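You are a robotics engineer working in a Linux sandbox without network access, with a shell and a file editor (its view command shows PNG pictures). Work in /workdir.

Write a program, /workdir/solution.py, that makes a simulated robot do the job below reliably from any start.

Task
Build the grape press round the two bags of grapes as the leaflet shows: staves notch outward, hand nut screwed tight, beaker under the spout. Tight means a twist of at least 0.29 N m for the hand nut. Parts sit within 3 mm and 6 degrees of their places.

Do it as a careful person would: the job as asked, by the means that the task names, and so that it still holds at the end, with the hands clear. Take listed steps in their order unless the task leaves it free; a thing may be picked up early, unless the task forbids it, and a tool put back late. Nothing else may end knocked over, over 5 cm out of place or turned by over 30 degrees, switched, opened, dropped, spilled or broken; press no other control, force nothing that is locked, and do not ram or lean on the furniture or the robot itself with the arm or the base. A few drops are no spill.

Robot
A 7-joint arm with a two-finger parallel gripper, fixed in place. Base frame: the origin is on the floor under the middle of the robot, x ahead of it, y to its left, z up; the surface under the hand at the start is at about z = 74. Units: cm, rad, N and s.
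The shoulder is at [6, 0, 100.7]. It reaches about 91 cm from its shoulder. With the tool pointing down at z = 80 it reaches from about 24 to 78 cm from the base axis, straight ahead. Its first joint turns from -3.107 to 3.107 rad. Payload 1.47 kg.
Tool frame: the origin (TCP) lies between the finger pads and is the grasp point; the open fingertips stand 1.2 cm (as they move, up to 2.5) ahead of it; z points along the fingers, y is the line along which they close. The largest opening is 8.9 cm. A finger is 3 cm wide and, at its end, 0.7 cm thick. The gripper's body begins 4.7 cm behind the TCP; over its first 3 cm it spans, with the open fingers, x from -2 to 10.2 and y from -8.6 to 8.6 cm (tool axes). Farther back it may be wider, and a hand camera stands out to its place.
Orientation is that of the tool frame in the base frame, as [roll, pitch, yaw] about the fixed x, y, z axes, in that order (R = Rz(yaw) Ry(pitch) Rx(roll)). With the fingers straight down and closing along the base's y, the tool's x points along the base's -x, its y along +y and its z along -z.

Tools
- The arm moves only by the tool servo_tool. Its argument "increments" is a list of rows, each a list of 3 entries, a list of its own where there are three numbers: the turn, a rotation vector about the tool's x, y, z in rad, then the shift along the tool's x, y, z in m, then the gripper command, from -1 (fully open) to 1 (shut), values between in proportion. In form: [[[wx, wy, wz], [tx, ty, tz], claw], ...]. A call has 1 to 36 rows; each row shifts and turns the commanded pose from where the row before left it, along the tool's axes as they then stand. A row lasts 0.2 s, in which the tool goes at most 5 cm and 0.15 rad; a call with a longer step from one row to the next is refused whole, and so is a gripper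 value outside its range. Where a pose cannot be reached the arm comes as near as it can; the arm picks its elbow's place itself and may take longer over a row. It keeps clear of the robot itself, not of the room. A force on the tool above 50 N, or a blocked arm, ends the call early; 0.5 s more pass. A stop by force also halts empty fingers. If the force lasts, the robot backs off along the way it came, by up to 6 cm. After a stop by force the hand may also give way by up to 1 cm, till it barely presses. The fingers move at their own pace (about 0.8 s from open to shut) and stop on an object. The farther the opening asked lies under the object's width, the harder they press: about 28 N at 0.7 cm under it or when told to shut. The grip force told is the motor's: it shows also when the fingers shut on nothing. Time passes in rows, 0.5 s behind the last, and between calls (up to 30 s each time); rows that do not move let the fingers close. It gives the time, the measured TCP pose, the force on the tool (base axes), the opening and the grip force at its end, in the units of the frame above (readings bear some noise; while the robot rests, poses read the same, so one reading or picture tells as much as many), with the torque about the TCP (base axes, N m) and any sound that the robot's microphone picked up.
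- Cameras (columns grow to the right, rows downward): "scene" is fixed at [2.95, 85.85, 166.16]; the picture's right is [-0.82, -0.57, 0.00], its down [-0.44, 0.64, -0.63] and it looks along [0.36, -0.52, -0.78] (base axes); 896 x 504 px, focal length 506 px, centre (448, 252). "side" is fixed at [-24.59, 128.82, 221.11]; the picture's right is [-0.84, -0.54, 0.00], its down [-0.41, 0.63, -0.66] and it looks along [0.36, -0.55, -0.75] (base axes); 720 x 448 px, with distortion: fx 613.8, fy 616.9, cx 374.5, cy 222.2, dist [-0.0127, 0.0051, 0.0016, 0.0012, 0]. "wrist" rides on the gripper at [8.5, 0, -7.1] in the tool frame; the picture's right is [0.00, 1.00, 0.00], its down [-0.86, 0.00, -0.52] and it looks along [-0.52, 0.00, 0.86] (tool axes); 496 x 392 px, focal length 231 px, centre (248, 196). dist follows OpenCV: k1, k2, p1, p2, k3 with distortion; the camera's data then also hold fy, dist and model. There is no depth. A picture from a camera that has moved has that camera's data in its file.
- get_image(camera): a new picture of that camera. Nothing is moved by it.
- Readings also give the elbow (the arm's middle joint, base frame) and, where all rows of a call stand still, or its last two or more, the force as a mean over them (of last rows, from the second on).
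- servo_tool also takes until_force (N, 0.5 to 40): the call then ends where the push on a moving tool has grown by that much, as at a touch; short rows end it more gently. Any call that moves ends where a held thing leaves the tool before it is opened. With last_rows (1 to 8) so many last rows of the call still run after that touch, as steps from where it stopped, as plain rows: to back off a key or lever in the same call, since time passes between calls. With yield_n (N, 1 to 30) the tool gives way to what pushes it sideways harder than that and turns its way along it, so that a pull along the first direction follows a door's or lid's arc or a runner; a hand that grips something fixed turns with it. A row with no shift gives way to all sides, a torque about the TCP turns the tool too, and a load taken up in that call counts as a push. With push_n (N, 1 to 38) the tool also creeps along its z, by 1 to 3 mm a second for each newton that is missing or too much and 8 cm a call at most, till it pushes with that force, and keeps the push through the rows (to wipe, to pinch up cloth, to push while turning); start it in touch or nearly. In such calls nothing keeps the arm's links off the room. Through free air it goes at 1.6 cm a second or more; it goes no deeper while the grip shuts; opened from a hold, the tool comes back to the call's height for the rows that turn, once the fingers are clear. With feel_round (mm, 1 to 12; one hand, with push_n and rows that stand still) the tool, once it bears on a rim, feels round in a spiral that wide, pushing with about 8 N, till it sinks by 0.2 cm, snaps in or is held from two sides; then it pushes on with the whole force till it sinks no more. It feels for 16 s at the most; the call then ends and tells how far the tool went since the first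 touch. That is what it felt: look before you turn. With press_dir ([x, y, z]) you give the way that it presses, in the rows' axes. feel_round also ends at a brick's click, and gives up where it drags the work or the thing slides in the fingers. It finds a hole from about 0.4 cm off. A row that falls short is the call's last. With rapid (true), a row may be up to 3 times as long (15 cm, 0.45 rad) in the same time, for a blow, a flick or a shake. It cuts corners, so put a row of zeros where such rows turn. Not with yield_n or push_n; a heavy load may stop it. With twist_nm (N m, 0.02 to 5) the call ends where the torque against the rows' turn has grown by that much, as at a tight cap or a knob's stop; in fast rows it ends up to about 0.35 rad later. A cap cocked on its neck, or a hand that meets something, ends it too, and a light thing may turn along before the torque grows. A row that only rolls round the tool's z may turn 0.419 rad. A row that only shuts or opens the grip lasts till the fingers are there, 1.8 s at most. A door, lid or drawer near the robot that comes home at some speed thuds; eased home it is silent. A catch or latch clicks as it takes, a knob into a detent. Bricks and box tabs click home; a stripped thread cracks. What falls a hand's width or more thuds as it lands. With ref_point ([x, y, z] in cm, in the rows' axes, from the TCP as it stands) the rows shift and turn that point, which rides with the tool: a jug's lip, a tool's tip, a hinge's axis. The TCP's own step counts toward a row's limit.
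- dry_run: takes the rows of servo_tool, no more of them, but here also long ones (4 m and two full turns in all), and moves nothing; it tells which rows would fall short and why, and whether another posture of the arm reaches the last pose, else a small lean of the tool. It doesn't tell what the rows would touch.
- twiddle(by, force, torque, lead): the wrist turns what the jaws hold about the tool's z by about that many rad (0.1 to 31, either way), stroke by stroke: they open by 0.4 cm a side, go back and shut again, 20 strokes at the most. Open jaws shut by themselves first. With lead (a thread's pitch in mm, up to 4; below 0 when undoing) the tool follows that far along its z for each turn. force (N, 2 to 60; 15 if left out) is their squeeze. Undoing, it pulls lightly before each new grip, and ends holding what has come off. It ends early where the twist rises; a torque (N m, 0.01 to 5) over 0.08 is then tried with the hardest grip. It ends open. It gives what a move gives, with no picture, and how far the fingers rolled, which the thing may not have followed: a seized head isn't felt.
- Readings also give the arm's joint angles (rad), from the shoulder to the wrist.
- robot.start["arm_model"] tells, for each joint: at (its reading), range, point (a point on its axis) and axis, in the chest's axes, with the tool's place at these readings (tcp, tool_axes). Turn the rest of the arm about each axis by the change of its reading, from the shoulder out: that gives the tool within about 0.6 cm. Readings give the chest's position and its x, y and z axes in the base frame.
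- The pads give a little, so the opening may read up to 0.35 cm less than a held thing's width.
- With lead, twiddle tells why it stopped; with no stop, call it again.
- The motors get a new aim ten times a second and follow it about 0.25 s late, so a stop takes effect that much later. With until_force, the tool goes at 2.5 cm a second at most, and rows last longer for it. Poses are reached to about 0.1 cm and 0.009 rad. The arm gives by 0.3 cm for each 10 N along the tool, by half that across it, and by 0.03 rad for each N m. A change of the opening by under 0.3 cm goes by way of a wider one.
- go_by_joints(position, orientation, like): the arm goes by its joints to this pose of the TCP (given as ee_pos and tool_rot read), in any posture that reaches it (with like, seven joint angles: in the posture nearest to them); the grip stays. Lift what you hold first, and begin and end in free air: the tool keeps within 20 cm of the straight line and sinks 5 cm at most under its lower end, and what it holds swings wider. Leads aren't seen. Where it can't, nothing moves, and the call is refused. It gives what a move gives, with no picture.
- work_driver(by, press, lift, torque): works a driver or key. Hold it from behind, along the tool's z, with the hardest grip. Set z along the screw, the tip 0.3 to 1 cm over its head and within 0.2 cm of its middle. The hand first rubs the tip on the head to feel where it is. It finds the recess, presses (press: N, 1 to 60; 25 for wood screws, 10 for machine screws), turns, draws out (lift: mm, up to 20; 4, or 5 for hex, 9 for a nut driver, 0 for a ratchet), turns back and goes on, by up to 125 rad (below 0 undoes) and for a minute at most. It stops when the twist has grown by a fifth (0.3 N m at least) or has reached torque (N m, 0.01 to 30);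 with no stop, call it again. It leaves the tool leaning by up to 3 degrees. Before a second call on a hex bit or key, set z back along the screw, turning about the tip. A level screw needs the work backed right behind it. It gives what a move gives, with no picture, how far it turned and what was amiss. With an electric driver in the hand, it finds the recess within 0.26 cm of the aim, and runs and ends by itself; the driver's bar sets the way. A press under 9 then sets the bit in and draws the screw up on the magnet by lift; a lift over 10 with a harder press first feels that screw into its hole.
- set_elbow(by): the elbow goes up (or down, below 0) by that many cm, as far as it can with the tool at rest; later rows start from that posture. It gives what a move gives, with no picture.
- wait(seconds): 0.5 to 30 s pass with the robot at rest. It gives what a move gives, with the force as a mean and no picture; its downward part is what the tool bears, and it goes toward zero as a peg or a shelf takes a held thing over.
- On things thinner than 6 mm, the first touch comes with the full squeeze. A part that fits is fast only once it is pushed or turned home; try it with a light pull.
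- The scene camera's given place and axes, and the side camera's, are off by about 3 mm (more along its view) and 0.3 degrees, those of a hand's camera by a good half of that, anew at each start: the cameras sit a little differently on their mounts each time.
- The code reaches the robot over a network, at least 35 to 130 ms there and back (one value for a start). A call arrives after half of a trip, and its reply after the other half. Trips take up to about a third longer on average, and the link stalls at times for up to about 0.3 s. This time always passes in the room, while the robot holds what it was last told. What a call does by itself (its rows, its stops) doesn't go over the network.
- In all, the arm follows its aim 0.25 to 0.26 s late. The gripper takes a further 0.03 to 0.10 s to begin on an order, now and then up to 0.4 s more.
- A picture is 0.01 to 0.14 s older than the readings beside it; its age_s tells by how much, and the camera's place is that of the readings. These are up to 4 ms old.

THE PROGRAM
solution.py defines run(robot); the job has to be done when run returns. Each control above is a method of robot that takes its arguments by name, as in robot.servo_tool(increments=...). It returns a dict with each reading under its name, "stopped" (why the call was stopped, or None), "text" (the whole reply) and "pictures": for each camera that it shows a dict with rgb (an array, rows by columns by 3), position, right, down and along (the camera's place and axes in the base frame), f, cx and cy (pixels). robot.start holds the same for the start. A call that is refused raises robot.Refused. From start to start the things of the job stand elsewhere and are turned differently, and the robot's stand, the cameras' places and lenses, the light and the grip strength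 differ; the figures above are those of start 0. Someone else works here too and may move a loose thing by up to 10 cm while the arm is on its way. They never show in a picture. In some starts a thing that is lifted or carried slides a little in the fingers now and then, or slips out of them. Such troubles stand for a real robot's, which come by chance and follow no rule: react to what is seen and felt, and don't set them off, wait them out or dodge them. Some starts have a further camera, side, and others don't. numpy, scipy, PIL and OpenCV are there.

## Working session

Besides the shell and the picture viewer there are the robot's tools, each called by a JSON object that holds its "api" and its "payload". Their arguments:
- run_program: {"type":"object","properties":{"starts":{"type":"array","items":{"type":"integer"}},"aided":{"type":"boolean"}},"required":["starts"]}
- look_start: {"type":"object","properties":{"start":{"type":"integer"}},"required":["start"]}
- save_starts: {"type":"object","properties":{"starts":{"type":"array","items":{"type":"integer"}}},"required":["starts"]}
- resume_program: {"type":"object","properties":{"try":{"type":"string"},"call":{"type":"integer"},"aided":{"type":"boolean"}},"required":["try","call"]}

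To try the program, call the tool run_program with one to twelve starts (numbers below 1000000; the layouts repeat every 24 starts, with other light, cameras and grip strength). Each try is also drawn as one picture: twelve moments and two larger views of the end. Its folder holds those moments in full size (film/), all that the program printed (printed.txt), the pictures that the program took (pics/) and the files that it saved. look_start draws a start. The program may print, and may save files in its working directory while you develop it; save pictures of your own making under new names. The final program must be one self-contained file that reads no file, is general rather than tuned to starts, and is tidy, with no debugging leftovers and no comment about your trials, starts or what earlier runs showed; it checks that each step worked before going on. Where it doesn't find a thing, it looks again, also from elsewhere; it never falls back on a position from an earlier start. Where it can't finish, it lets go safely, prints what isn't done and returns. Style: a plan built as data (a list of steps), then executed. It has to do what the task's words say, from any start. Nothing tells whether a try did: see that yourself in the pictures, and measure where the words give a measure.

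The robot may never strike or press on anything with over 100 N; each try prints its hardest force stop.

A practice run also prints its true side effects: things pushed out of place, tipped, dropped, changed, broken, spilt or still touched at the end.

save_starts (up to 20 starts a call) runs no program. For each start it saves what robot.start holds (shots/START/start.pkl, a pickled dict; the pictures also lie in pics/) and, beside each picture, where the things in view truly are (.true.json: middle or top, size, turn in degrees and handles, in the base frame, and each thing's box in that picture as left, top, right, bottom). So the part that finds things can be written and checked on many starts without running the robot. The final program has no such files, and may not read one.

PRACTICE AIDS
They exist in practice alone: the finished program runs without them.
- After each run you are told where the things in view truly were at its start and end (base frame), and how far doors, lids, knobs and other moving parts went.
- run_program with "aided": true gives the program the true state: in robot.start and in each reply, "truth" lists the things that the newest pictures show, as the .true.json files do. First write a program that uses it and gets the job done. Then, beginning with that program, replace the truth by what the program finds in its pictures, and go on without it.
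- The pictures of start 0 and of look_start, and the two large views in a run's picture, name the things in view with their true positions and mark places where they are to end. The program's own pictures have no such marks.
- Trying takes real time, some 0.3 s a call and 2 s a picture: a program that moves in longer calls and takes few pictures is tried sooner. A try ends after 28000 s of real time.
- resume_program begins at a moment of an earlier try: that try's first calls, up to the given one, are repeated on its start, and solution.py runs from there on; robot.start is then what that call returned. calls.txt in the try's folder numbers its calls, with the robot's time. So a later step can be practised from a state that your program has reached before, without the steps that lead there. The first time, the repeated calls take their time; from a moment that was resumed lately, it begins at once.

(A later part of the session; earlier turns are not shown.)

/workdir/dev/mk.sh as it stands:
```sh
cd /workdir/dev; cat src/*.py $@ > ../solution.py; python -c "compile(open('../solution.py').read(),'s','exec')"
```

View /workdir/v/wash034.png

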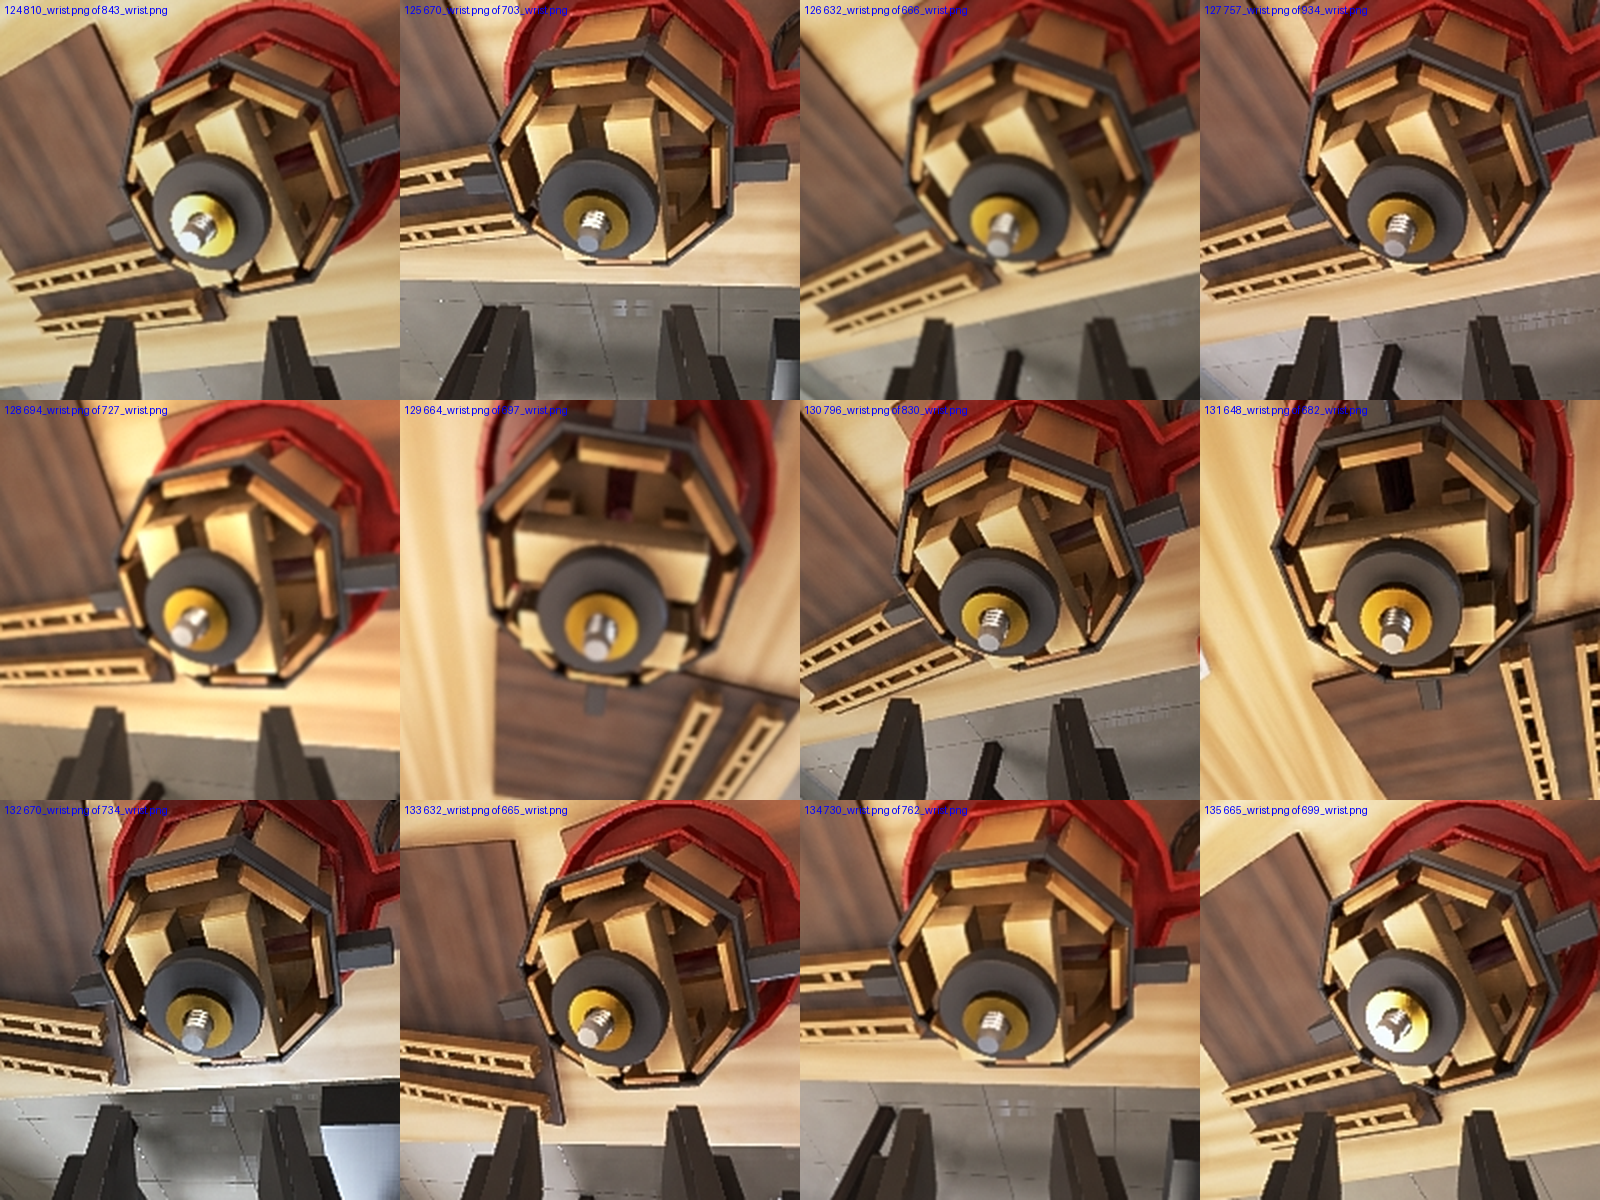

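```bash
cd /workdir; python - <<'E'
from PIL import Image, ImageDraw
import glob
num=lambda f:int(f.split('/')[-1].split('_')[0])
fs=sorted(glob.glob('runs/034_start127/pics/*_wrist.png'),key=num)
fs=[f for f in fs if num(f)>757]
print(len(fs),[num(f) for f in fs])
W,H=248,196; n=8
im=Image.new('RGB',(W*n,H*((len(fs)+n-1)//n)))
for i,f in enumerate(fs):
    t=Image.open(f).resize((W,H),Image.LANCZOS); ImageDraw.Draw(t).text((4,4),str(num(f)),fill='cyan')
    im.paste(t,(W*(i%n),H*(i//n)))
im.save('v/n127.png')
E
```

```text
53 [759, 761, 765, 772, 777, 779, 782, 784, 787, 789, 791, 793, 795, 797, 801, 807, 812, 814, 816, 818, 820, 822, 825, 827, 829, 831, 835, 841, 847, 849, 851, 853, 855, 857, 859, 861, 864, 866, 870, 876, 879, 881, 890, 892, 896, 903, 907, 909, 916, 918, 921, 932, 934]
```

View /workdir/v/n127.png

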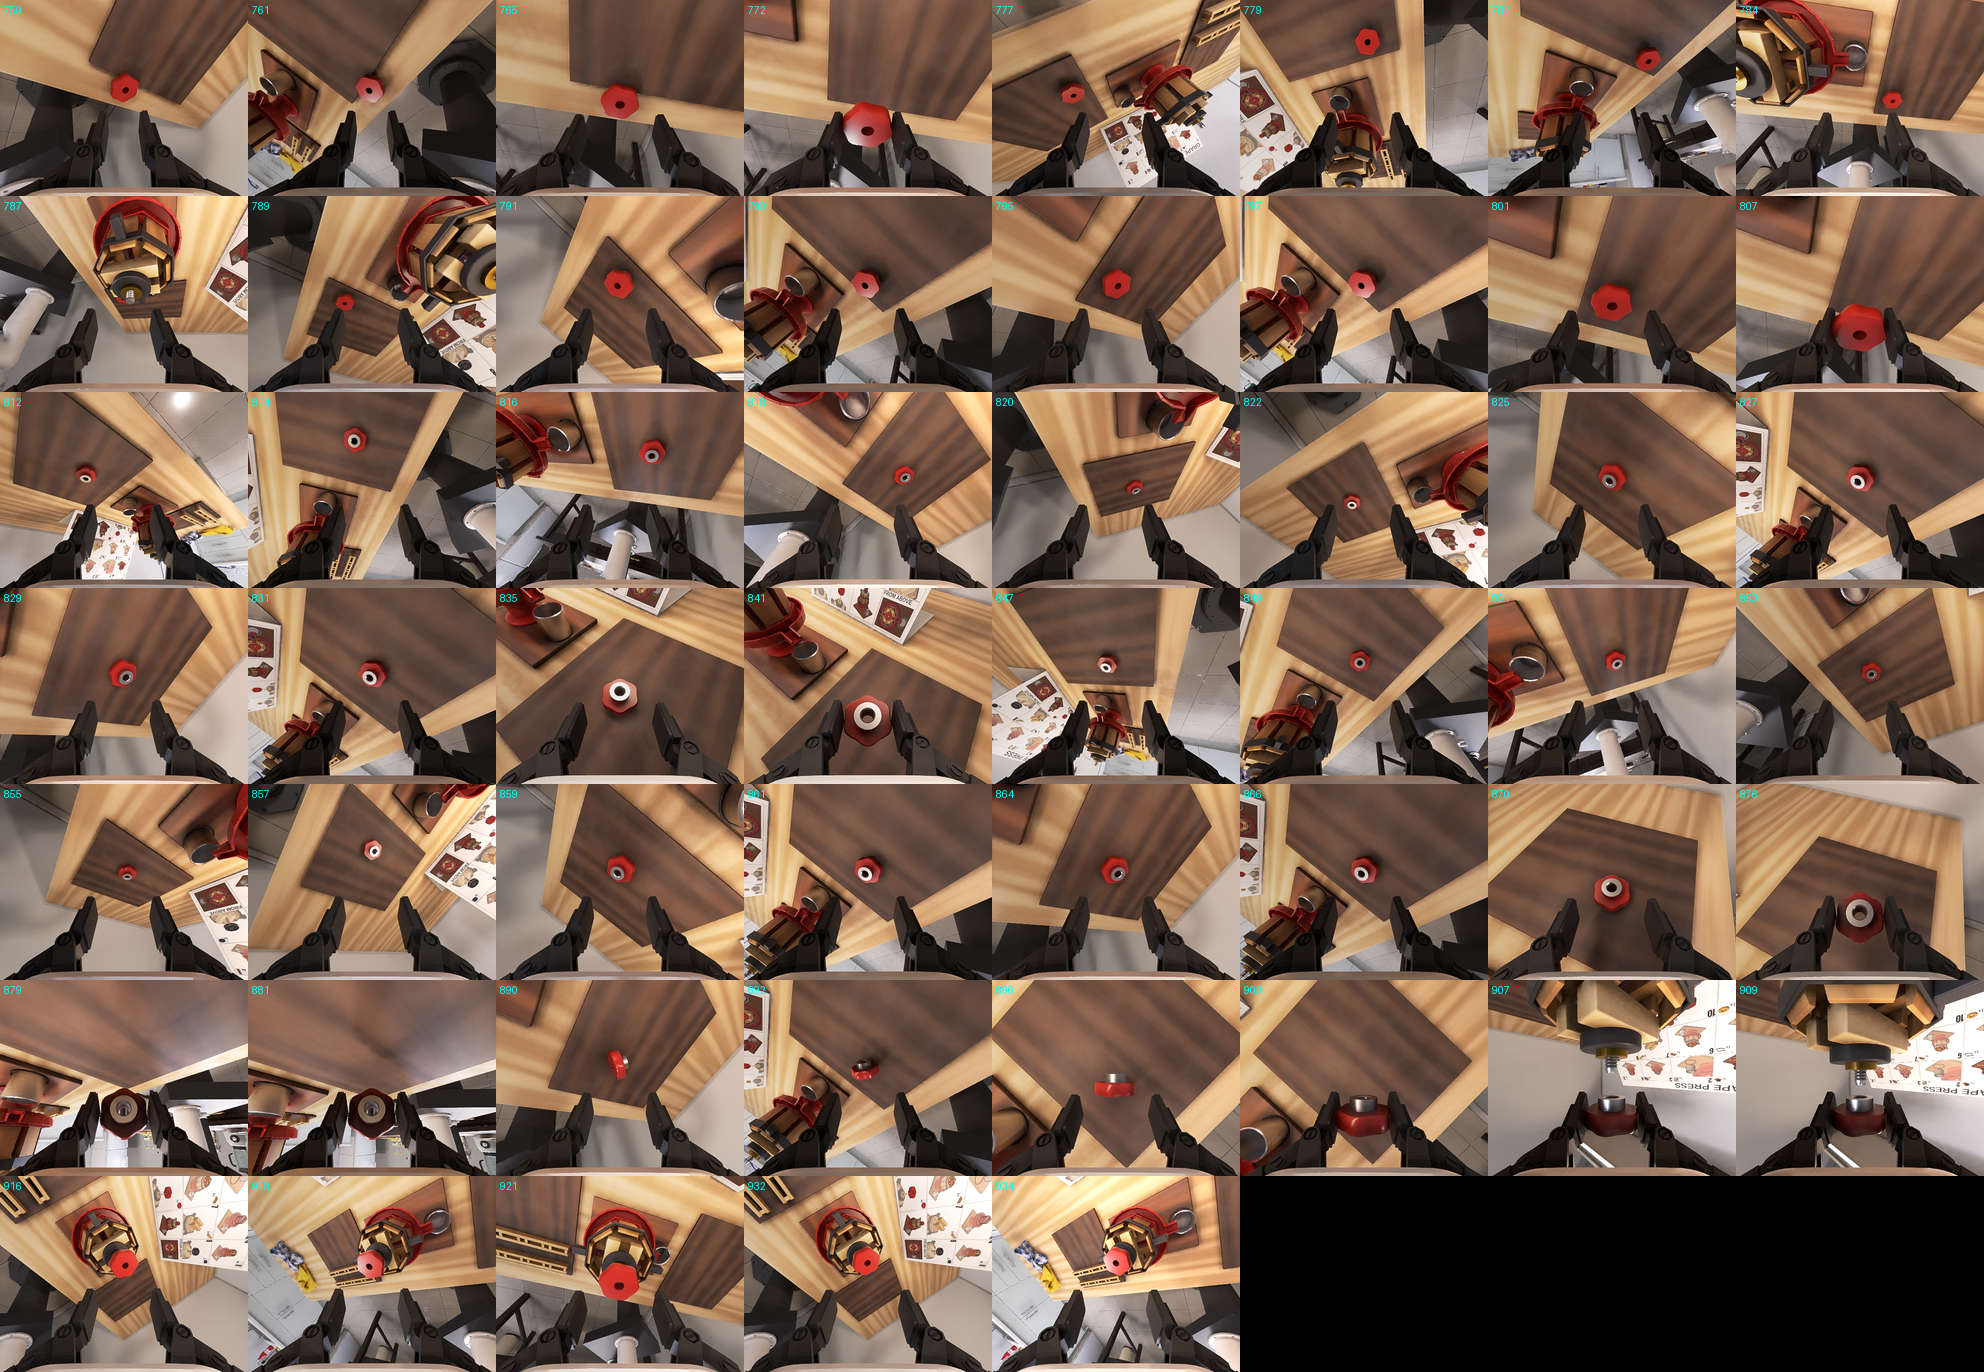

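```bash
cd /workdir/dev; export OMP_NUM_THREADS=1 OPENBLAS_NUM_THREADS=1; f=$(grep -l "ends\[:, k\] / ends\[:, 2\]" src/*); echo $f; python - "$f" <<'E'
import sys
p=sys.argv[1]; s=open(p).read()
old="            u, v = (ends[:, k] / ends[:, 2] * view.focal + float(view.centre[k] + 0.5) for k in (0, 1))\n"
new="            scale = view.focal / np.maximum(ends[:, 2], 0.1)\n            u, v = (ends[:, k] * scale + float(view.centre[k] + 0.5) for k in (0, 1))\n"
assert s.count(old)==1
open(p,'w').write(s.replace(old,new))
E
grep -n "self.focal" src/*; sh mk.sh; diff ../solution.py final_candidate.py; timeout 400 python mock.py 26 2>&1 | tail -5 | cut -c1-200; sh mk.sh; diff ../solution.py final_candidate.py | wc -l; md5sum ../solution.py
```

```text
src/d_search.py
src/c_vision.py:21:        self.focal = picture["f"]
src/c_vision.py:42:        return self.centre + self.focal * local[..., :2] / np.maximum(local[..., 2:], 0.05)
src/c_vision.py:47:        rays = np.c_[(pixels - self.centre) / self.focal, np.ones(len(pixels))] @ self.pose[:3, :3].T
src/c_vision.py:155:        slope = np.c_[normals, -np.sum(normals * local[:, :2] / depth, axis=1)] * self.focal / depth
751,752c751
<             scale = view.focal / np.maximum(ends[:, 2], 0.1)
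<             u, v = (ends[:, k] * scale + float(view.centre[k] + 0.5) for k in (0, 1))
---
>             u, v = (ends[:, k] / ends[:, 2] * view.focal + float(view.centre[k] + 0.5) for k in (0, 1))
start 26
The press is built and the hand nut is tight.
26 calls 468 cpu 52
5
05cc098cc7b102fef8ee477001151800  ../solution.py
```

{"api": "run_program", "payload": {"starts": [136,137,138,139,140,141,142,143,144,145,146,147]}}

```text
start 136: the program ran to its end; ended at 1249 s after 658 calls; force stops 0; side effects: none; picture: runs/035_start136/film.png
truly, at the start (base frame, cm): juice beaker middle [62.7, -3.8, 76.3], turned -78.0 degrees; bag of grapes middle [51.8, 12.9, 78.0], turned -29.0 degrees; half round plate middle [30.1, -13.3, 75.3], turned 162.0 degrees; press block middle [34.5, 6.9, 76.2], turned 35.0 degrees; bag of grapes middle [37.3, -6.0, 78.0], turned -176.0 degrees; half round plate middle [47.6, -5.4, 76.4], turned 85.0 degrees; press block middle [31.8, 31.0, 75.1], turned 74.0 degrees; basket stave middle [30.7, 71.8, 79.7], turned -87.0 degrees; basket stave middle [31.1, 65.6, 79.7], turned -87.0 degrees; basket stave middle [31.4, 59.4, 79.7], turned -87.0 degrees; basket stave middle [31.8, 53.2, 79.7], turned -87.0 degrees; basket stave middle [36.9, 72.1, 79.7], turned -87.0 degrees; basket stave middle [37.3, 65.9, 79.7], turned -87.0 degrees; basket stave middle [37.6, 59.8, 79.7], turned -87.0 degrees; basket stave middle [38.0, 53.6, 79.7], turned -87.0 degrees; basket hoop middle [46.4, 66.2, 75.9], turned -92.0 degrees
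truly, at the end (base frame, cm): juice beaker middle [46.4, 26.4, 77.5], turned -147.0 degrees; bag of grapes middle [49.2, 37.9, 84.1], turned -87.0 degrees; half round plate middle [43.8, 37.9, 88.3], turned 90.0 degrees; press block middle [46.5, 39.7, 90.7], turned 180.0 degrees; bag of grapes middle [43.8, 38.0, 84.1], turned 89.0 degrees; half round plate middle [49.2, 37.9, 88.3], turned -90.0 degrees; press block middle [46.5, 36.1, 90.7], turned 180.0 degrees; basket stave middle [42.6, 41.7, 85.8], turned -135.0 degrees; basket stave middle [50.3, 41.7, 85.8], turned 136.0 degrees; basket stave middle [50.3, 34.0, 85.8], turned 45.0 degrees; basket stave middle [42.6, 34.0, 85.8], turned -45.0 degrees; basket stave middle [46.5, 43.3, 85.8], turned -180.0 degrees; basket stave middle [51.9, 37.8, 85.8], turned 90.0 degrees; basket stave middle [46.5, 32.4, 85.8], turned 0.0 degrees; basket stave middle [41.0, 37.8, 85.8], turned -90.0 degrees; basket hoop middle [46.5, 37.8, 89.2], turned -90.0 degrees
bag 1: the part slipped out of the fingers
The press is built and the hand nut is tight.

start 137: the program ran to its end; ended at 1438 s after 824 calls; force stops 0; side effects: none; picture: runs/035_start137/film.png
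truly, at the start (base frame, cm): juice beaker middle [42.8, -23.7, 77.4], turned -52.0 degrees; bag of grapes middle [67.6, -4.7, 78.0], turned 98.0 degrees; half round plate middle [55.4, -31.4, 75.3], turned -170.0 degrees; press block middle [59.8, -11.7, 76.2], turned 164.0 degrees; bag of grapes middle [56.8, 1.0, 76.7], turned -167.0 degrees; half round plate middle [75.6, -12.6, 75.3], turned -89.0 degrees; press block middle [50.0, -5.9, 76.2], turned 90.0 degrees; basket stave middle [46.2, 58.5, 79.7], turned -102.0 degrees; basket stave middle [44.9, 52.5, 79.7], turned -102.0 degrees; basket stave middle [43.7, 46.4, 79.7], turned -102.0 degrees; basket stave middle [42.4, 40.3, 79.7], turned -102.0 degrees; basket stave middle [52.3, 57.3, 79.7], turned -102.0 degrees; basket stave middle [51.0, 51.2, 79.7], turned -102.0 degrees; basket stave middle [49.7, 45.1, 79.7], turned -102.0 degrees; basket stave middle [48.5, 39.1, 79.7], turned -102.0 degrees; basket hoop middle [64.7, 55.8, 75.9], turned 165.0 degrees
truly, at the end (base frame, cm): juice beaker middle [56.5, 6.5, 77.5], turned -89.0 degrees; bag of grapes middle [59.2, 17.9, 84.1], turned -88.0 degrees; half round plate middle [53.8, 17.8, 88.3], turned 90.0 degrees; press block middle [56.5, 19.6, 90.7], turned 180.0 degrees; bag of grapes middle [53.8, 17.9, 84.1], turned 88.0 degrees; half round plate middle [59.4, 17.8, 88.3], turned -90.0 degrees; press block middle [56.6, 16.0, 90.7], turned 180.0 degrees; basket stave middle [52.6, 21.7, 85.8], turned -135.0 degrees; basket stave middle [60.3, 21.7, 85.8], turned 135.0 degrees; basket stave middle [60.4, 14.0, 85.8], turned 45.0 degrees; basket stave middle [52.6, 14.0, 85.8], turned -45.0 degrees; basket stave middle [56.5, 23.3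, 85.8], turned -180.0 degrees; basket stave middle [62.0, 17.8, 85.8], turned 90.0 degrees; basket stave middle [56.5, 12.4, 85.8], turned 0.0 degrees; basket stave middle [51.1, 17.8, 85.8], turned -90.0 degrees; basket hoop middle [56.5, 17.9, 89.2], turned -90.0 degrees
beaker under the spout: the bag sits askew in the fingers
bag 1: the part slipped out of the fingers
bag 2: stopped in row 3: the force on the tool changed by as much as was asked
block 1: the part slipped out of the fingers
disc: the part slipped out of the fingers
The press is built and the hand nut is tight.

start 138: the program ran to its end; ended at 1123 s after 602 calls; force stops 0; side effects: none; picture: runs/035_start138/film.png
truly, at the start (base frame, cm): juice beaker middle [74.0, -21.4, 76.3], turned -175.0 degrees; bag of grapes middle [65.7, -8.0, 78.0], turned -90.0 degrees; half round plate middle [59.3, -4.7, 76.4], turned 77.0 degrees; press block middle [39.1, -14.1, 76.2], turned -100.0 degrees; bag of grapes middle [65.7, -20.4, 78.0], turned -90.0 degrees; half round plate middle [60.4, -31.4, 75.3], turned -167.0 degrees; press block middle [46.3, -13.2, 76.2], turned -77.0 degrees; basket stave middle [45.2, 55.4, 79.7], turned -99.0 degrees; basket stave middle [44.3, 49.2, 79.7], turned -99.0 degrees; basket stave middle [43.3, 43.1, 79.7], turned -99.0 degrees; basket stave middle [42.4, 37.0, 79.7], turned -99.0 degrees; basket stave middle [51.4, 54.4, 79.7], turned -99.0 degrees; basket stave middle [50.4, 48.3, 79.7], turned -99.0 degrees; basket stave middle [49.5, 42.2, 79.7], turned -99.0 degrees; basket stave middle [48.5, 36.0, 79.7], turned -99.0 degrees; basket hoop middle [64.3, 40.8, 75.9], turned 95.0 degrees
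truly, at the end (base frame, cm): juice beaker middle [56.4, 6.4, 77.5], turned -90.0 degrees; bag of grapes middle [59.2, 17.8, 84.1], turned -91.0 degrees; half round plate middle [59.3, 17.8, 88.3], turned -90.0 degrees; press block middle [56.6, 19.6, 90.7], turned 0.0 degrees; bag of grapes middle [53.8, 17.9, 84.1], turned 91.0 degrees; half round plate middle [53.6, 17.9, 88.3], turned 90.0 degrees; press block middle [56.6, 16.1, 90.7], turned 0.0 degrees; basket stave middle [52.6, 21.7, 85.8], turned -135.0 degrees; basket stave middle [60.3, 21.7, 85.8], turned 135.0 degrees; basket stave middle [60.4, 14.0, 85.8], turned 45.0 degrees; basket stave middle [52.7, 14.0, 85.8], turned -45.0 degrees; basket stave middle [56.5, 23.3, 85.8], turned -180.0 degrees; basket stave middle [61.9, 17.8, 85.8], turned 90.0 degrees; basket stave middle [56.5, 12.4, 85.8], turned 0.0 degrees; basket stave middle [51.0, 17.8, 85.8], turned -90.0 degrees; basket hoop middle [56.5, 17.9, 89.2], turned -90.0 degrees
The press is built and the hand nut is tight.

start 139: the program ran to its end; ended at 1250 s after 699 calls; force stops 0; side effects: none; picture: runs/035_start139/film.png
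truly, at the start (base frame, cm): juice beaker middle [36.0, -14.8, 76.3], turned 150.0 degrees; bag of grapes middle [73.7, -2.5, 76.9], turned -6.0 degrees; half round plate middle [59.7, 4.2, 76.4], turned 171.0 degrees; press block middle [40.9, 11.0, 75.1], turned -175.0 degrees; bag of grapes middle [65.0, -16.6, 78.0], turned -94.0 degrees; half round plate middle [58.4, -11.9, 76.4], turned -87.0 degrees; press block middle [46.6, -21.0, 75.1], turned -170.0 degrees; basket stave middle [40.4, 65.1, 79.7], turned -92.0 degrees; basket stave middle [40.2, 58.9, 79.7], turned -92.0 degrees; basket stave middle [40.0, 52.7, 79.7], turned -92.0 degrees; basket stave middle [39.9, 46.5, 79.7], turned -92.0 degrees; basket stave middle [46.6, 64.9, 79.7], turned -92.0 degrees; basket stave middle [46.4, 58.7, 79.7], turned -92.0 degrees; basket stave middle [46.2, 52.5, 79.7], turned -92.0 degrees; basket stave middle [46.1, 46.3, 79.7], turned -92.0 degrees; basket hoop middle [61.7, 54.7, 75.9], turned -38.0 degrees
truly, at the end (base frame, cm): juice beaker middle [56.4, 16.4, 77.5], turned 96.0 degrees; bag of grapes middle [59.2, 27.9, 84.1], turned -92.0 degrees; half round plate middle [59.3, 27.8, 88.3], turned -90.0 degrees; press block middle [56.5, 26.1, 90.7], turned 180.0 degrees; bag of grapes middle [53.8, 27.9, 84.1], turned 90.0 degrees; half round plate middle [53.7, 27.9, 88.3], turned 90.0 degrees; press block middle [56.6, 29.7, 90.7], turned 0.0 degrees; basket stave middle [52.7, 31.7, 85.8], turned -135.0 degrees; basket stave middle [60.4, 31.7, 85.8], turned 135.0 degrees; basket stave middle [60.4, 24.0, 85.8], turned 45.0 degrees; basket stave middle [52.6, 24.0, 85.8], turned -45.0 degrees; basket stave middle [56.5, 33.3, 85.8],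 turned 180.0 degrees; basket stave middle [61.9, 27.8, 85.8], turned 90.0 degrees; basket stave middle [56.5, 22.4, 85.8], turned 0.0 degrees; basket stave middle [51.0, 27.8, 85.8], turned -90.0 degrees; basket hoop middle [56.5, 27.8, 89.2], turned 90.0 degrees
washer: the part slipped out of the fingers
The press is built and the hand nut is tight.

start 140: the program ran to its end; ended at 1119 s after 633 calls; force stops 0; side effects: none; picture: runs/035_start140/film.png
truly, at the start (base frame, cm): juice beaker middle [22.6, -53.0, 76.3], turned 135.0 degrees; bag of grapes middle [42.7, -61.6, 76.9], turned 88.0 degrees; half round plate middle [48.4, -41.4, 76.4], turned -67.0 degrees; press block middle [12.7, -41.2, 75.1], turned -21.0 degrees; bag of grapes middle [38.2, -50.0, 78.0], turned 55.0 degrees; half round plate middle [27.0, -42.0, 76.4], turned 38.0 degrees; press block middle [41.1, -32.5, 76.2], turned -29.0 degrees; basket stave middle [73.5, 15.6, 79.7], turned -140.0 degrees; basket stave middle [68.7, 11.6, 79.7], turned -140.0 degrees; basket stave middle [64.0, 7.6, 79.7], turned -140.0 degrees; basket stave middle [59.3, 3.6, 79.7], turned -140.0 degrees; basket stave middle [77.5, 10.8, 79.7], turned -140.0 degrees; basket stave middle [72.7, 6.8, 79.7], turned -140.0 degrees; basket stave middle [68.0, 2.8, 79.7], turned -140.0 degrees; basket stave middle [63.3, -1.2, 79.7], turned -140.0 degrees; basket hoop middle [88.4, -0.9, 75.8], turned 17.0 degrees
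truly, at the end (base frame, cm): juice beaker middle [51.6, -28.4, 77.5], turned 87.0 degrees; bag of grapes middle [57.7, -18.3, 84.1], turned 45.0 degrees; half round plate middle [61.6, -22.3, 88.3], turned -135.0 degrees; press block middle [61.1, -18.8, 90.7], turned 135.0 degrees; bag of grapes middle [61.6, -22.1, 84.1], turned -136.0 degrees; half round plate middle [57.7, -18.4, 88.3], turned 45.0 degrees; press block middle [58.4, -21.5, 90.7], turned 135.0 degrees; basket stave middle [59.6, -14.9, 85.8], turned 180.0 degrees; basket stave middle [65.1, -20.3, 85.8], turned 90.0 degrees; basket stave middle [59.6, -25.8, 85.8], turned 0.0 degrees; basket stave middle [54.2, -20.3, 85.8], turned -90.0 degrees; basket stave middle [63.5, -16.4, 85.8], turned 135.0 degrees; basket stave middle [63.5, -24.2, 85.8], turned 45.0 degrees; basket stave middle [55.7, -24.1, 85.8], turned -45.0 degrees; basket stave middle [55.8, -16.4, 85.8], turned -135.0 degrees; basket hoop middle [59.6, -20.4, 89.2], turned 45.0 degrees
The press is built and the hand nut is tight.

start 141: the program ran to its end; ended at 1307 s after 761 calls; force stops 0; side effects: none; picture: runs/035_start141/film.png
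truly, at the start (base frame, cm): juice beaker middle [47.7, -28.4, 76.8], turned 168.0 degrees; bag of grapes middle [84.7, -13.6, 76.9], turned -73.0 degrees; half round plate middle [68.2, -6.9, 76.4], turned -90.0 degrees; press block middle [57.9, -3.4, 76.2], turned 103.0 degrees; bag of grapes middle [61.5, -31.4, 76.9], turned 162.0 degrees; half round plate middle [68.3, -19.3, 76.4], turned -90.0 degrees; press block middle [75.8, -20.2, 76.2], turned -142.0 degrees; basket stave middle [51.9, 55.2, 79.7], turned -91.0 degrees; basket stave middle [51.8, 49.0, 79.7], turned -91.0 degrees; basket stave middle [51.7, 42.8, 79.7], turned -91.0 degrees; basket stave middle [51.6, 36.6, 79.7], turned -91.0 degrees; basket stave middle [58.1, 55.1, 79.7], turned -91.0 degrees; basket stave middle [58.0, 48.9, 79.7], turned -91.0 degrees; basket stave middle [57.9, 42.7, 79.7], turned -91.0 degrees; basket stave middle [57.8, 36.5, 79.7], turned -91.0 degrees; basket hoop middle [73.1, 50.2, 75.9], turned -82.0 degrees
truly, at the end (base frame, cm): juice beaker middle [66.5, 6.4, 77.5], turned -153.0 degrees; bag of grapes middle [69.2, 17.9, 84.1], turned 92.0 degrees; half round plate middle [69.4, 17.9, 88.3], turned -90.0 degrees; press block middle [66.5, 16.1, 90.7], turned 180.0 degrees; bag of grapes middle [63.8, 17.7, 84.1], turned 92.0 degrees; half round plate middle [63.8, 17.8, 88.3], turned 90.0 degrees; press block middle [66.5, 19.8, 90.7], turned 0.0 degrees; basket stave middle [62.7, 21.7, 85.8], turned -135.0 degrees; basket stave middle [70.4, 21.7, 85.8], turned 135.0 degrees; basket stave middle [70.4, 14.0, 85.8], turned 45.0 degrees; basket stave middle [62.7, 14.0, 85.8], turned -45.0 degrees; basket stave middle [66.5, 23.2, 85.8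], turned 180.0 degrees; basket stave middle [72.0, 17.8, 85.8], turned 90.0 degrees; basket stave middle [66.5, 12.4, 85.8], turned 0.0 degrees; basket stave middle [61.1, 17.8, 85.8], turned -90.0 degrees; basket hoop middle [66.5, 17.8, 89.2], turned -90.0 degrees
bag 1: the part slipped out of the fingers
washer: the part slipped out of the fingers
The press is built and the hand nut is tight.

start 142: the program ran to its end; ended at 1253 s after 698 calls; force stops 0; side effects: none; picture: runs/035_start142/film.png
truly, at the start (base frame, cm): juice beaker middle [28.8, -55.6, 77.4], turned -17.0 degrees; bag of grapes middle [28.9, -28.8, 78.0], turned -126.0 degrees; half round plate middle [32.9, -38.7, 76.4], turned -132.0 degrees; press block middle [31.9, -17.8, 75.1], turned 37.0 degrees; bag of grapes middle [13.0, -53.2, 77.1], turned -166.0 degrees; half round plate middle [24.6, -47.9, 76.4], turned -132.0 degrees; press block middle [43.3, -52.1, 75.1], turned 34.0 degrees; basket stave middle [65.8, 16.8, 79.7], turned -115.0 degrees; basket stave middle [63.1, 11.2, 79.7], turned -115.0 degrees; basket stave middle [60.4, 5.6, 79.7], turned -115.0 degrees; basket stave middle [57.8, 0.0, 79.7], turned -115.0 degrees; basket stave middle [71.4, 14.2, 79.7], turned -115.0 degrees; basket stave middle [68.7, 8.6, 79.7], turned -115.0 degrees; basket stave middle [66.0, 3.0, 79.7], turned -115.0 degrees; basket stave middle [63.4, -2.6, 79.7], turned -115.0 degrees; basket hoop middle [76.9, -4.0, 75.9], turned 46.0 degrees
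truly, at the end (base frame, cm): juice beaker middle [44.5, -28.3, 77.5], turned -77.0 degrees; bag of grapes middle [54.5, -22.2, 84.1], turned -135.0 degrees; half round plate middle [54.5, -22.3, 88.3], turned -135.0 degrees; press block middle [51.3, -21.5, 90.7], turned 135.0 degrees; bag of grapes middle [50.6, -18.4, 84.1], turned 44.0 degrees; half round plate middle [50.7, -18.4, 88.3], turned 45.0 degrees; press block middle [53.8, -19.0, 90.7], turned 135.0 degrees; basket stave middle [52.6, -14.9, 85.8], turned 180.0 degrees; basket stave middle [58.0, -20.3, 85.8], turned 90.0 degrees; basket stave middle [48.7, -24.2, 85.8], turned -45.0 degrees; basket stave middle [48.7, -16.4, 85.8], turned -135.0 degrees; basket stave middle [56.4, -16.5, 85.8], turned 135.0 degrees; basket stave middle [56.4, -24.1, 85.8], turned 45.0 degrees; basket stave middle [52.6, -25.8, 85.8], turned 0.0 degrees; basket stave middle [47.1, -20.3, 85.8], turned -90.0 degrees; basket hoop middle [52.6, -20.3, 89.2], turned -135.0 degrees
disc: the part slipped out of the fingers
The press is built and the hand nut is tight.

start 143: the program ran to its end; ended at 1105 s after 612 calls; force stops 0; side effects: none; picture: runs/035_start143/film.png
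truly, at the start (base frame, cm): juice beaker middle [29.2, -65.0, 76.3], turned -7.0 degrees; bag of grapes middle [48.9, -47.9, 78.0], turned 92.0 degrees; half round plate middle [40.0, -44.6, 76.4], turned -131.0 degrees; press block middle [36.9, -36.6, 76.2], turned -177.0 degrees; bag of grapes middle [40.2, -59.1, 78.0], turned 14.0 degrees; half round plate middle [29.8, -51.8, 76.4], turned -58.0 degrees; press block middle [10.2, -49.7, 75.1], turned -66.0 degrees; basket stave middle [76.2, 14.4, 79.7], turned -147.0 degrees; basket stave middle [71.0, 11.0, 79.7], turned -147.0 degrees; basket stave middle [65.7, 7.7, 79.7], turned -147.0 degrees; basket stave middle [60.5, 4.3, 79.7], turned -147.0 degrees; basket stave middle [79.5, 9.1, 79.7], turned -147.0 degrees; basket stave middle [74.3, 5.8, 79.7], turned -147.0 degrees; basket stave middle [69.1, 2.5, 79.7], turned -147.0 degrees; basket stave middle [63.8, -0.9, 79.7], turned -147.0 degrees; basket hoop middle [83.2, 0.1, 75.9], turned 34.0 degrees
truly, at the end (base frame, cm): juice beaker middle [48.1, -31.9, 77.5], turned -58.0 degrees; bag of grapes middle [58.0, -25.8, 84.1], turned -134.0 degrees; half round plate middle [58.1, -25.9, 88.3], turned -135.0 degrees; press block middle [54.9, -25.0, 90.7], turned -45.0 degrees; bag of grapes middle [54.1, -22.0, 84.1], turned 44.0 degrees; half round plate middle [54.2, -21.9, 88.3], turned 45.0 degrees; press block middle [57.3, -22.6, 90.7], turned 135.0 degrees; basket stave middle [56.1, -18.4, 85.8], turned 180.0 degrees; basket stave middle [61.5, -23.8, 85.8], turned 90.0 degrees; basket stave middle [56.0, -29.3, 85.8], turned 0.0 degrees; basket stave middle [50.6, -23.8, 85.8], turned -90.0 degrees; basket stave middle [59.9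, -20.0, 85.8], turned 135.0 degrees; basket stave middle [59.9, -27.7, 85.8], turned 45.0 degrees; basket stave middle [52.2, -27.7, 85.8], turned -45.0 degrees; basket stave middle [52.2, -20.0, 85.8], turned -135.0 degrees; basket hoop middle [56.1, -23.9, 89.2], turned 45.0 degrees
The press is built and the hand nut is tight.

start 144: the program ran to its end; ended at 1129 s after 605 calls; force stops 0; side effects: none; picture: runs/035_start144/film.png
truly, at the start (base frame, cm): juice beaker middle [40.4, 12.5, 77.4], turned -86.0 degrees; bag of grapes middle [59.0, 12.5, 78.0], turned -157.0 degrees; half round plate middle [24.6, -11.5, 75.3], turned 124.0 degrees; press block middle [55.1, -12.4, 76.2], turned -10.0 degrees; bag of grapes middle [62.3, -3.2, 76.9], turned -124.0 degrees; half round plate middle [40.4, -6.7, 76.4], turned -56.0 degrees; press block middle [31.9, 23.4, 75.1], turned -165.0 degrees; basket stave middle [32.3, 70.5, 79.7], turned -94.0 degrees; basket stave middle [31.9, 64.3, 79.7], turned -94.0 degrees; basket stave middle [31.5, 58.1, 79.7], turned -94.0 degrees; basket stave middle [31.0, 51.9, 79.7], turned -94.0 degrees; basket stave middle [38.5, 70.1, 79.7], turned -94.0 degrees; basket stave middle [38.1, 63.9, 79.7], turned -94.0 degrees; basket stave middle [37.6, 57.7, 79.7], turned -94.0 degrees; basket stave middle [37.2, 51.5, 79.7], turned -94.0 degrees; basket hoop middle [53.2, 69.5, 75.9], turned 56.0 degrees
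truly, at the end (base frame, cm): juice beaker middle [46.6, 21.4, 77.5], turned 179.0 degrees; bag of grapes middle [49.2, 32.8, 84.1], turned -91.0 degrees; half round plate middle [43.8, 32.8, 88.3], turned 90.0 degrees; press block middle [46.4, 34.7, 90.7], turned 180.0 degrees; bag of grapes middle [43.8, 32.8, 84.1], turned 91.0 degrees; half round plate middle [49.3, 32.7, 88.3], turned -90.0 degrees; press block middle [46.5, 31.1, 90.7], turned 180.0 degrees; basket stave middle [42.6, 36.7, 85.8], turned -135.0 degrees; basket stave middle [50.3, 36.7, 85.8], turned 135.0 degrees; basket stave middle [50.4, 29.0, 85.8], turned 45.0 degrees; basket stave middle [42.6, 29.0, 85.8], turned -45.0 degrees; basket stave middle [46.5, 38.3, 85.8], turned -180.0 degrees; basket stave middle [51.9, 32.8, 85.8], turned 90.0 degrees; basket stave middle [46.5, 27.4, 85.8], turned 0.0 degrees; basket stave middle [41.0, 32.8, 85.8], turned -90.0 degrees; basket hoop middle [46.5, 32.8, 89.2], turned 90.0 degrees
The press is built and the hand nut is tight.

start 145: the program ran to its end; ended at 1163 s after 620 calls; force stops 0; side effects: none; picture: runs/035_start145/film.png
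truly, at the start (base frame, cm): juice beaker middle [27.3, -27.3, 77.4], turned 108.0 degrees; bag of grapes middle [28.9, -40.1, 78.0], turned -57.0 degrees; half round plate middle [36.8, -21.0, 76.4], turned 122.0 degrees; press block middle [48.4, -38.2, 75.1], turned 60.0 degrees; bag of grapes middle [35.2, -51.9, 77.6], turned 112.0 degrees; half round plate middle [12.9, -39.0, 75.3], turned -178.0 degrees; press block middle [25.2, -12.2, 75.1], turned 21.0 degrees; basket stave middle [71.9, 27.8, 79.7], turned -140.0 degrees; basket stave middle [67.1, 23.8, 79.7], turned -140.0 degrees; basket stave middle [62.4, 19.8, 79.7], turned -140.0 degrees; basket stave middle [57.6, 15.9, 79.7], turned -140.0 degrees; basket stave middle [75.8, 23.0, 79.7], turned -140.0 degrees; basket stave middle [71.1, 19.1, 79.7], turned -140.0 degrees; basket stave middle [66.3, 15.1, 79.7], turned -140.0 degrees; basket stave middle [61.6, 11.1, 79.7], turned -140.0 degrees; basket hoop middle [80.6, 9.9, 75.9], turned 32.0 degrees
truly, at the end (base frame, cm): juice beaker middle [48.0, -17.8, 77.5], turned 33.0 degrees; bag of grapes middle [58.0, -11.7, 84.1], turned -138.0 degrees; half round plate middle [58.1, -11.7, 88.3], turned -135.0 degrees; press block middle [54.8, -11.0, 90.7], turned 135.0 degrees; bag of grapes middle [54.2, -7.9, 84.1], turned 46.0 degrees; half round plate middle [54.2, -7.5, 88.3], turned 45.0 degrees; press block middle [57.4, -8.3, 90.7], turned 135.0 degrees; basket stave middle [56.1, -4.2, 85.8], turned 180.0 degrees; basket stave middle [61.5, -9.7, 85.8], turned 90.0 degrees; basket stave middle [56.1, -15.1, 85.8], turned 0.0 degrees; basket stave middle [50.6, -9.7, 85.8], turned -90.0 degrees; basket stave middle [59.9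, -5.8, 85.8], turned 135.0 degrees; basket stave middle [59.9, -13.6, 85.8], turned 45.0 degrees; basket stave middle [52.2, -13.5, 85.8], turned -45.0 degrees; basket stave middle [52.2, -5.9, 85.8], turned -135.0 degrees; basket hoop middle [56.1, -9.7, 89.2], turned 45.0 degrees
The press is built and the hand nut is tight.

start 146: the program ran to its end; ended at 1182 s after 649 calls; force stops 0; side effects: none; picture: runs/035_start146/film.png
truly, at the start (base frame, cm): juice beaker middle [54.3, -3.6, 76.3], turned 76.0 degrees; bag of grapes middle [59.1, 30.1, 78.0], turned 52.0 degrees; half round plate middle [46.1, 54.3, 75.3], turned 148.0 degrees; press block middle [29.9, 30.6, 75.1], turned -48.0 degrees; bag of grapes middle [55.0, 15.1, 78.0], turned -5.0 degrees; half round plate middle [76.0, 25.3, 75.3], turned 135.0 degrees; press block middle [43.8, 25.8, 76.2], turned -25.0 degrees; basket stave middle [-1.9, 62.6, 79.7], turned -44.0 degrees; basket stave middle [2.6, 58.3, 79.7], turned -44.0 degrees; basket stave middle [7.1, 54.0, 79.7], turned -44.0 degrees; basket stave middle [11.5, 49.7, 79.7], turned -44.0 degrees; basket stave middle [2.5, 67.1, 79.7], turned -44.0 degrees; basket stave middle [6.9, 62.8, 79.7], turned -44.0 degrees; basket stave middle [11.4, 58.5, 79.7], turned -44.0 degrees; basket stave middle [15.8, 54.2, 79.7], turned -44.0 degrees; basket hoop middle [19.1, 75.4, 75.9], turned 127.0 degrees
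truly, at the end (base frame, cm): juice beaker middle [42.4, 37.5, 77.5], turned 49.0 degrees; bag of grapes middle [36.4, 47.4, 84.1], turned -47.0 degrees; half round plate middle [36.4, 47.5, 88.3], turned -45.0 degrees; press block middle [35.8, 44.2, 90.7], turned 45.0 degrees; bag of grapes middle [32.6, 43.6, 84.1], turned 137.0 degrees; half round plate middle [32.5, 43.6, 88.3], turned 135.0 degrees; press block middle [33.1, 46.9, 90.7], turned 45.0 degrees; basket stave middle [29.0, 45.5, 85.8], turned -90.0 degrees; basket stave middle [34.5, 50.9, 85.8], turned -180.0 degrees; basket stave middle [39.9, 45.5, 85.8], turned 90.0 degrees; basket stave middle [34.4, 40.0, 85.8], turned 0.0 degrees; basket stave middle [30.6, 49.3, 85.8], turned -135.0 degrees; basket stave middle [38.3, 49.3, 85.8], turned 135.0 degrees; basket stave middle [38.3, 41.6, 85.8], turned 45.0 degrees; basket stave middle [30.6, 41.6, 85.8], turned -45.0 degrees; basket hoop middle [34.4, 45.5, 89.2], turned 135.0 degrees
The press is built and the hand nut is tight.

start 147: the program ran to its end; ended at 1289 s after 731 calls; force stops 0; side effects: none; picture: runs/035_start147/film.png
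truly, at the start (base frame, cm): juice beaker middle [41.1, -21.5, 77.4], turned 170.0 degrees; bag of grapes middle [64.0, -0.5, 78.0], turned 31.0 degrees; half round plate middle [57.0, -25.5, 75.3], turned -168.0 degrees; press block middle [37.4, 9.0, 75.1], turned 162.0 degrees; bag of grapes middle [68.5, -13.6, 78.0], turned -70.0 degrees; half round plate middle [58.9, -15.4, 76.4], turned -90.0 degrees; press block middle [72.2, 10.7, 75.1], turned -98.0 degrees; basket stave middle [40.4, 59.6, 79.7], turned -91.0 degrees; basket stave middle [40.2, 53.4, 79.7], turned -91.0 degrees; basket stave middle [40.1, 47.2, 79.7], turned -91.0 degrees; basket stave middle [40.0, 41.0, 79.7], turned -91.0 degrees; basket stave middle [46.6, 59.5, 79.7], turned -91.0 degrees; basket stave middle [46.4, 53.3, 79.7], turned -91.0 degrees; basket stave middle [46.3, 47.1, 79.7], turned -91.0 degrees; basket stave middle [46.1, 40.9, 79.7], turned -91.0 degrees; basket hoop middle [62.5, 59.9, 75.8], turned 118.0 degrees
truly, at the end (base frame, cm): juice beaker middle [56.5, 11.5, 77.5], turned 132.0 degrees; bag of grapes middle [59.3, 23.0, 84.1], turned -87.0 degrees; half round plate middle [53.8, 22.8, 88.3], turned 90.0 degrees; press block middle [56.5, 24.7, 90.7], turned 180.0 degrees; bag of grapes middle [53.8, 22.8, 84.1], turned 89.0 degrees; half round plate middle [59.2, 22.7, 88.3], turned -90.0 degrees; press block middle [56.6, 21.0, 90.7], turned 180.0 degrees; basket stave middle [52.6, 26.7, 85.8], turned -135.0 degrees; basket stave middle [60.3, 26.7, 85.8], turned 135.0 degrees; basket stave middle [60.3, 19.0, 85.8], turned 45.0 degrees; basket stave middle [52.6, 19.0, 85.8], turned -45.0 degrees; basket stave middle [56.5, 28.3, 85.8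], turned -180.0 degrees; basket stave middle [62.0, 22.8, 85.8], turned 90.0 degrees; basket stave middle [56.5, 17.4, 85.8], turned 0.0 degrees; basket stave middle [51.1, 22.8, 85.8], turned -90.0 degrees; basket hoop middle [56.6, 22.8, 89.2], turned -90.0 degrees
hoop: the part slipped out of the fingers
The press is built and the hand nut is tight.
```

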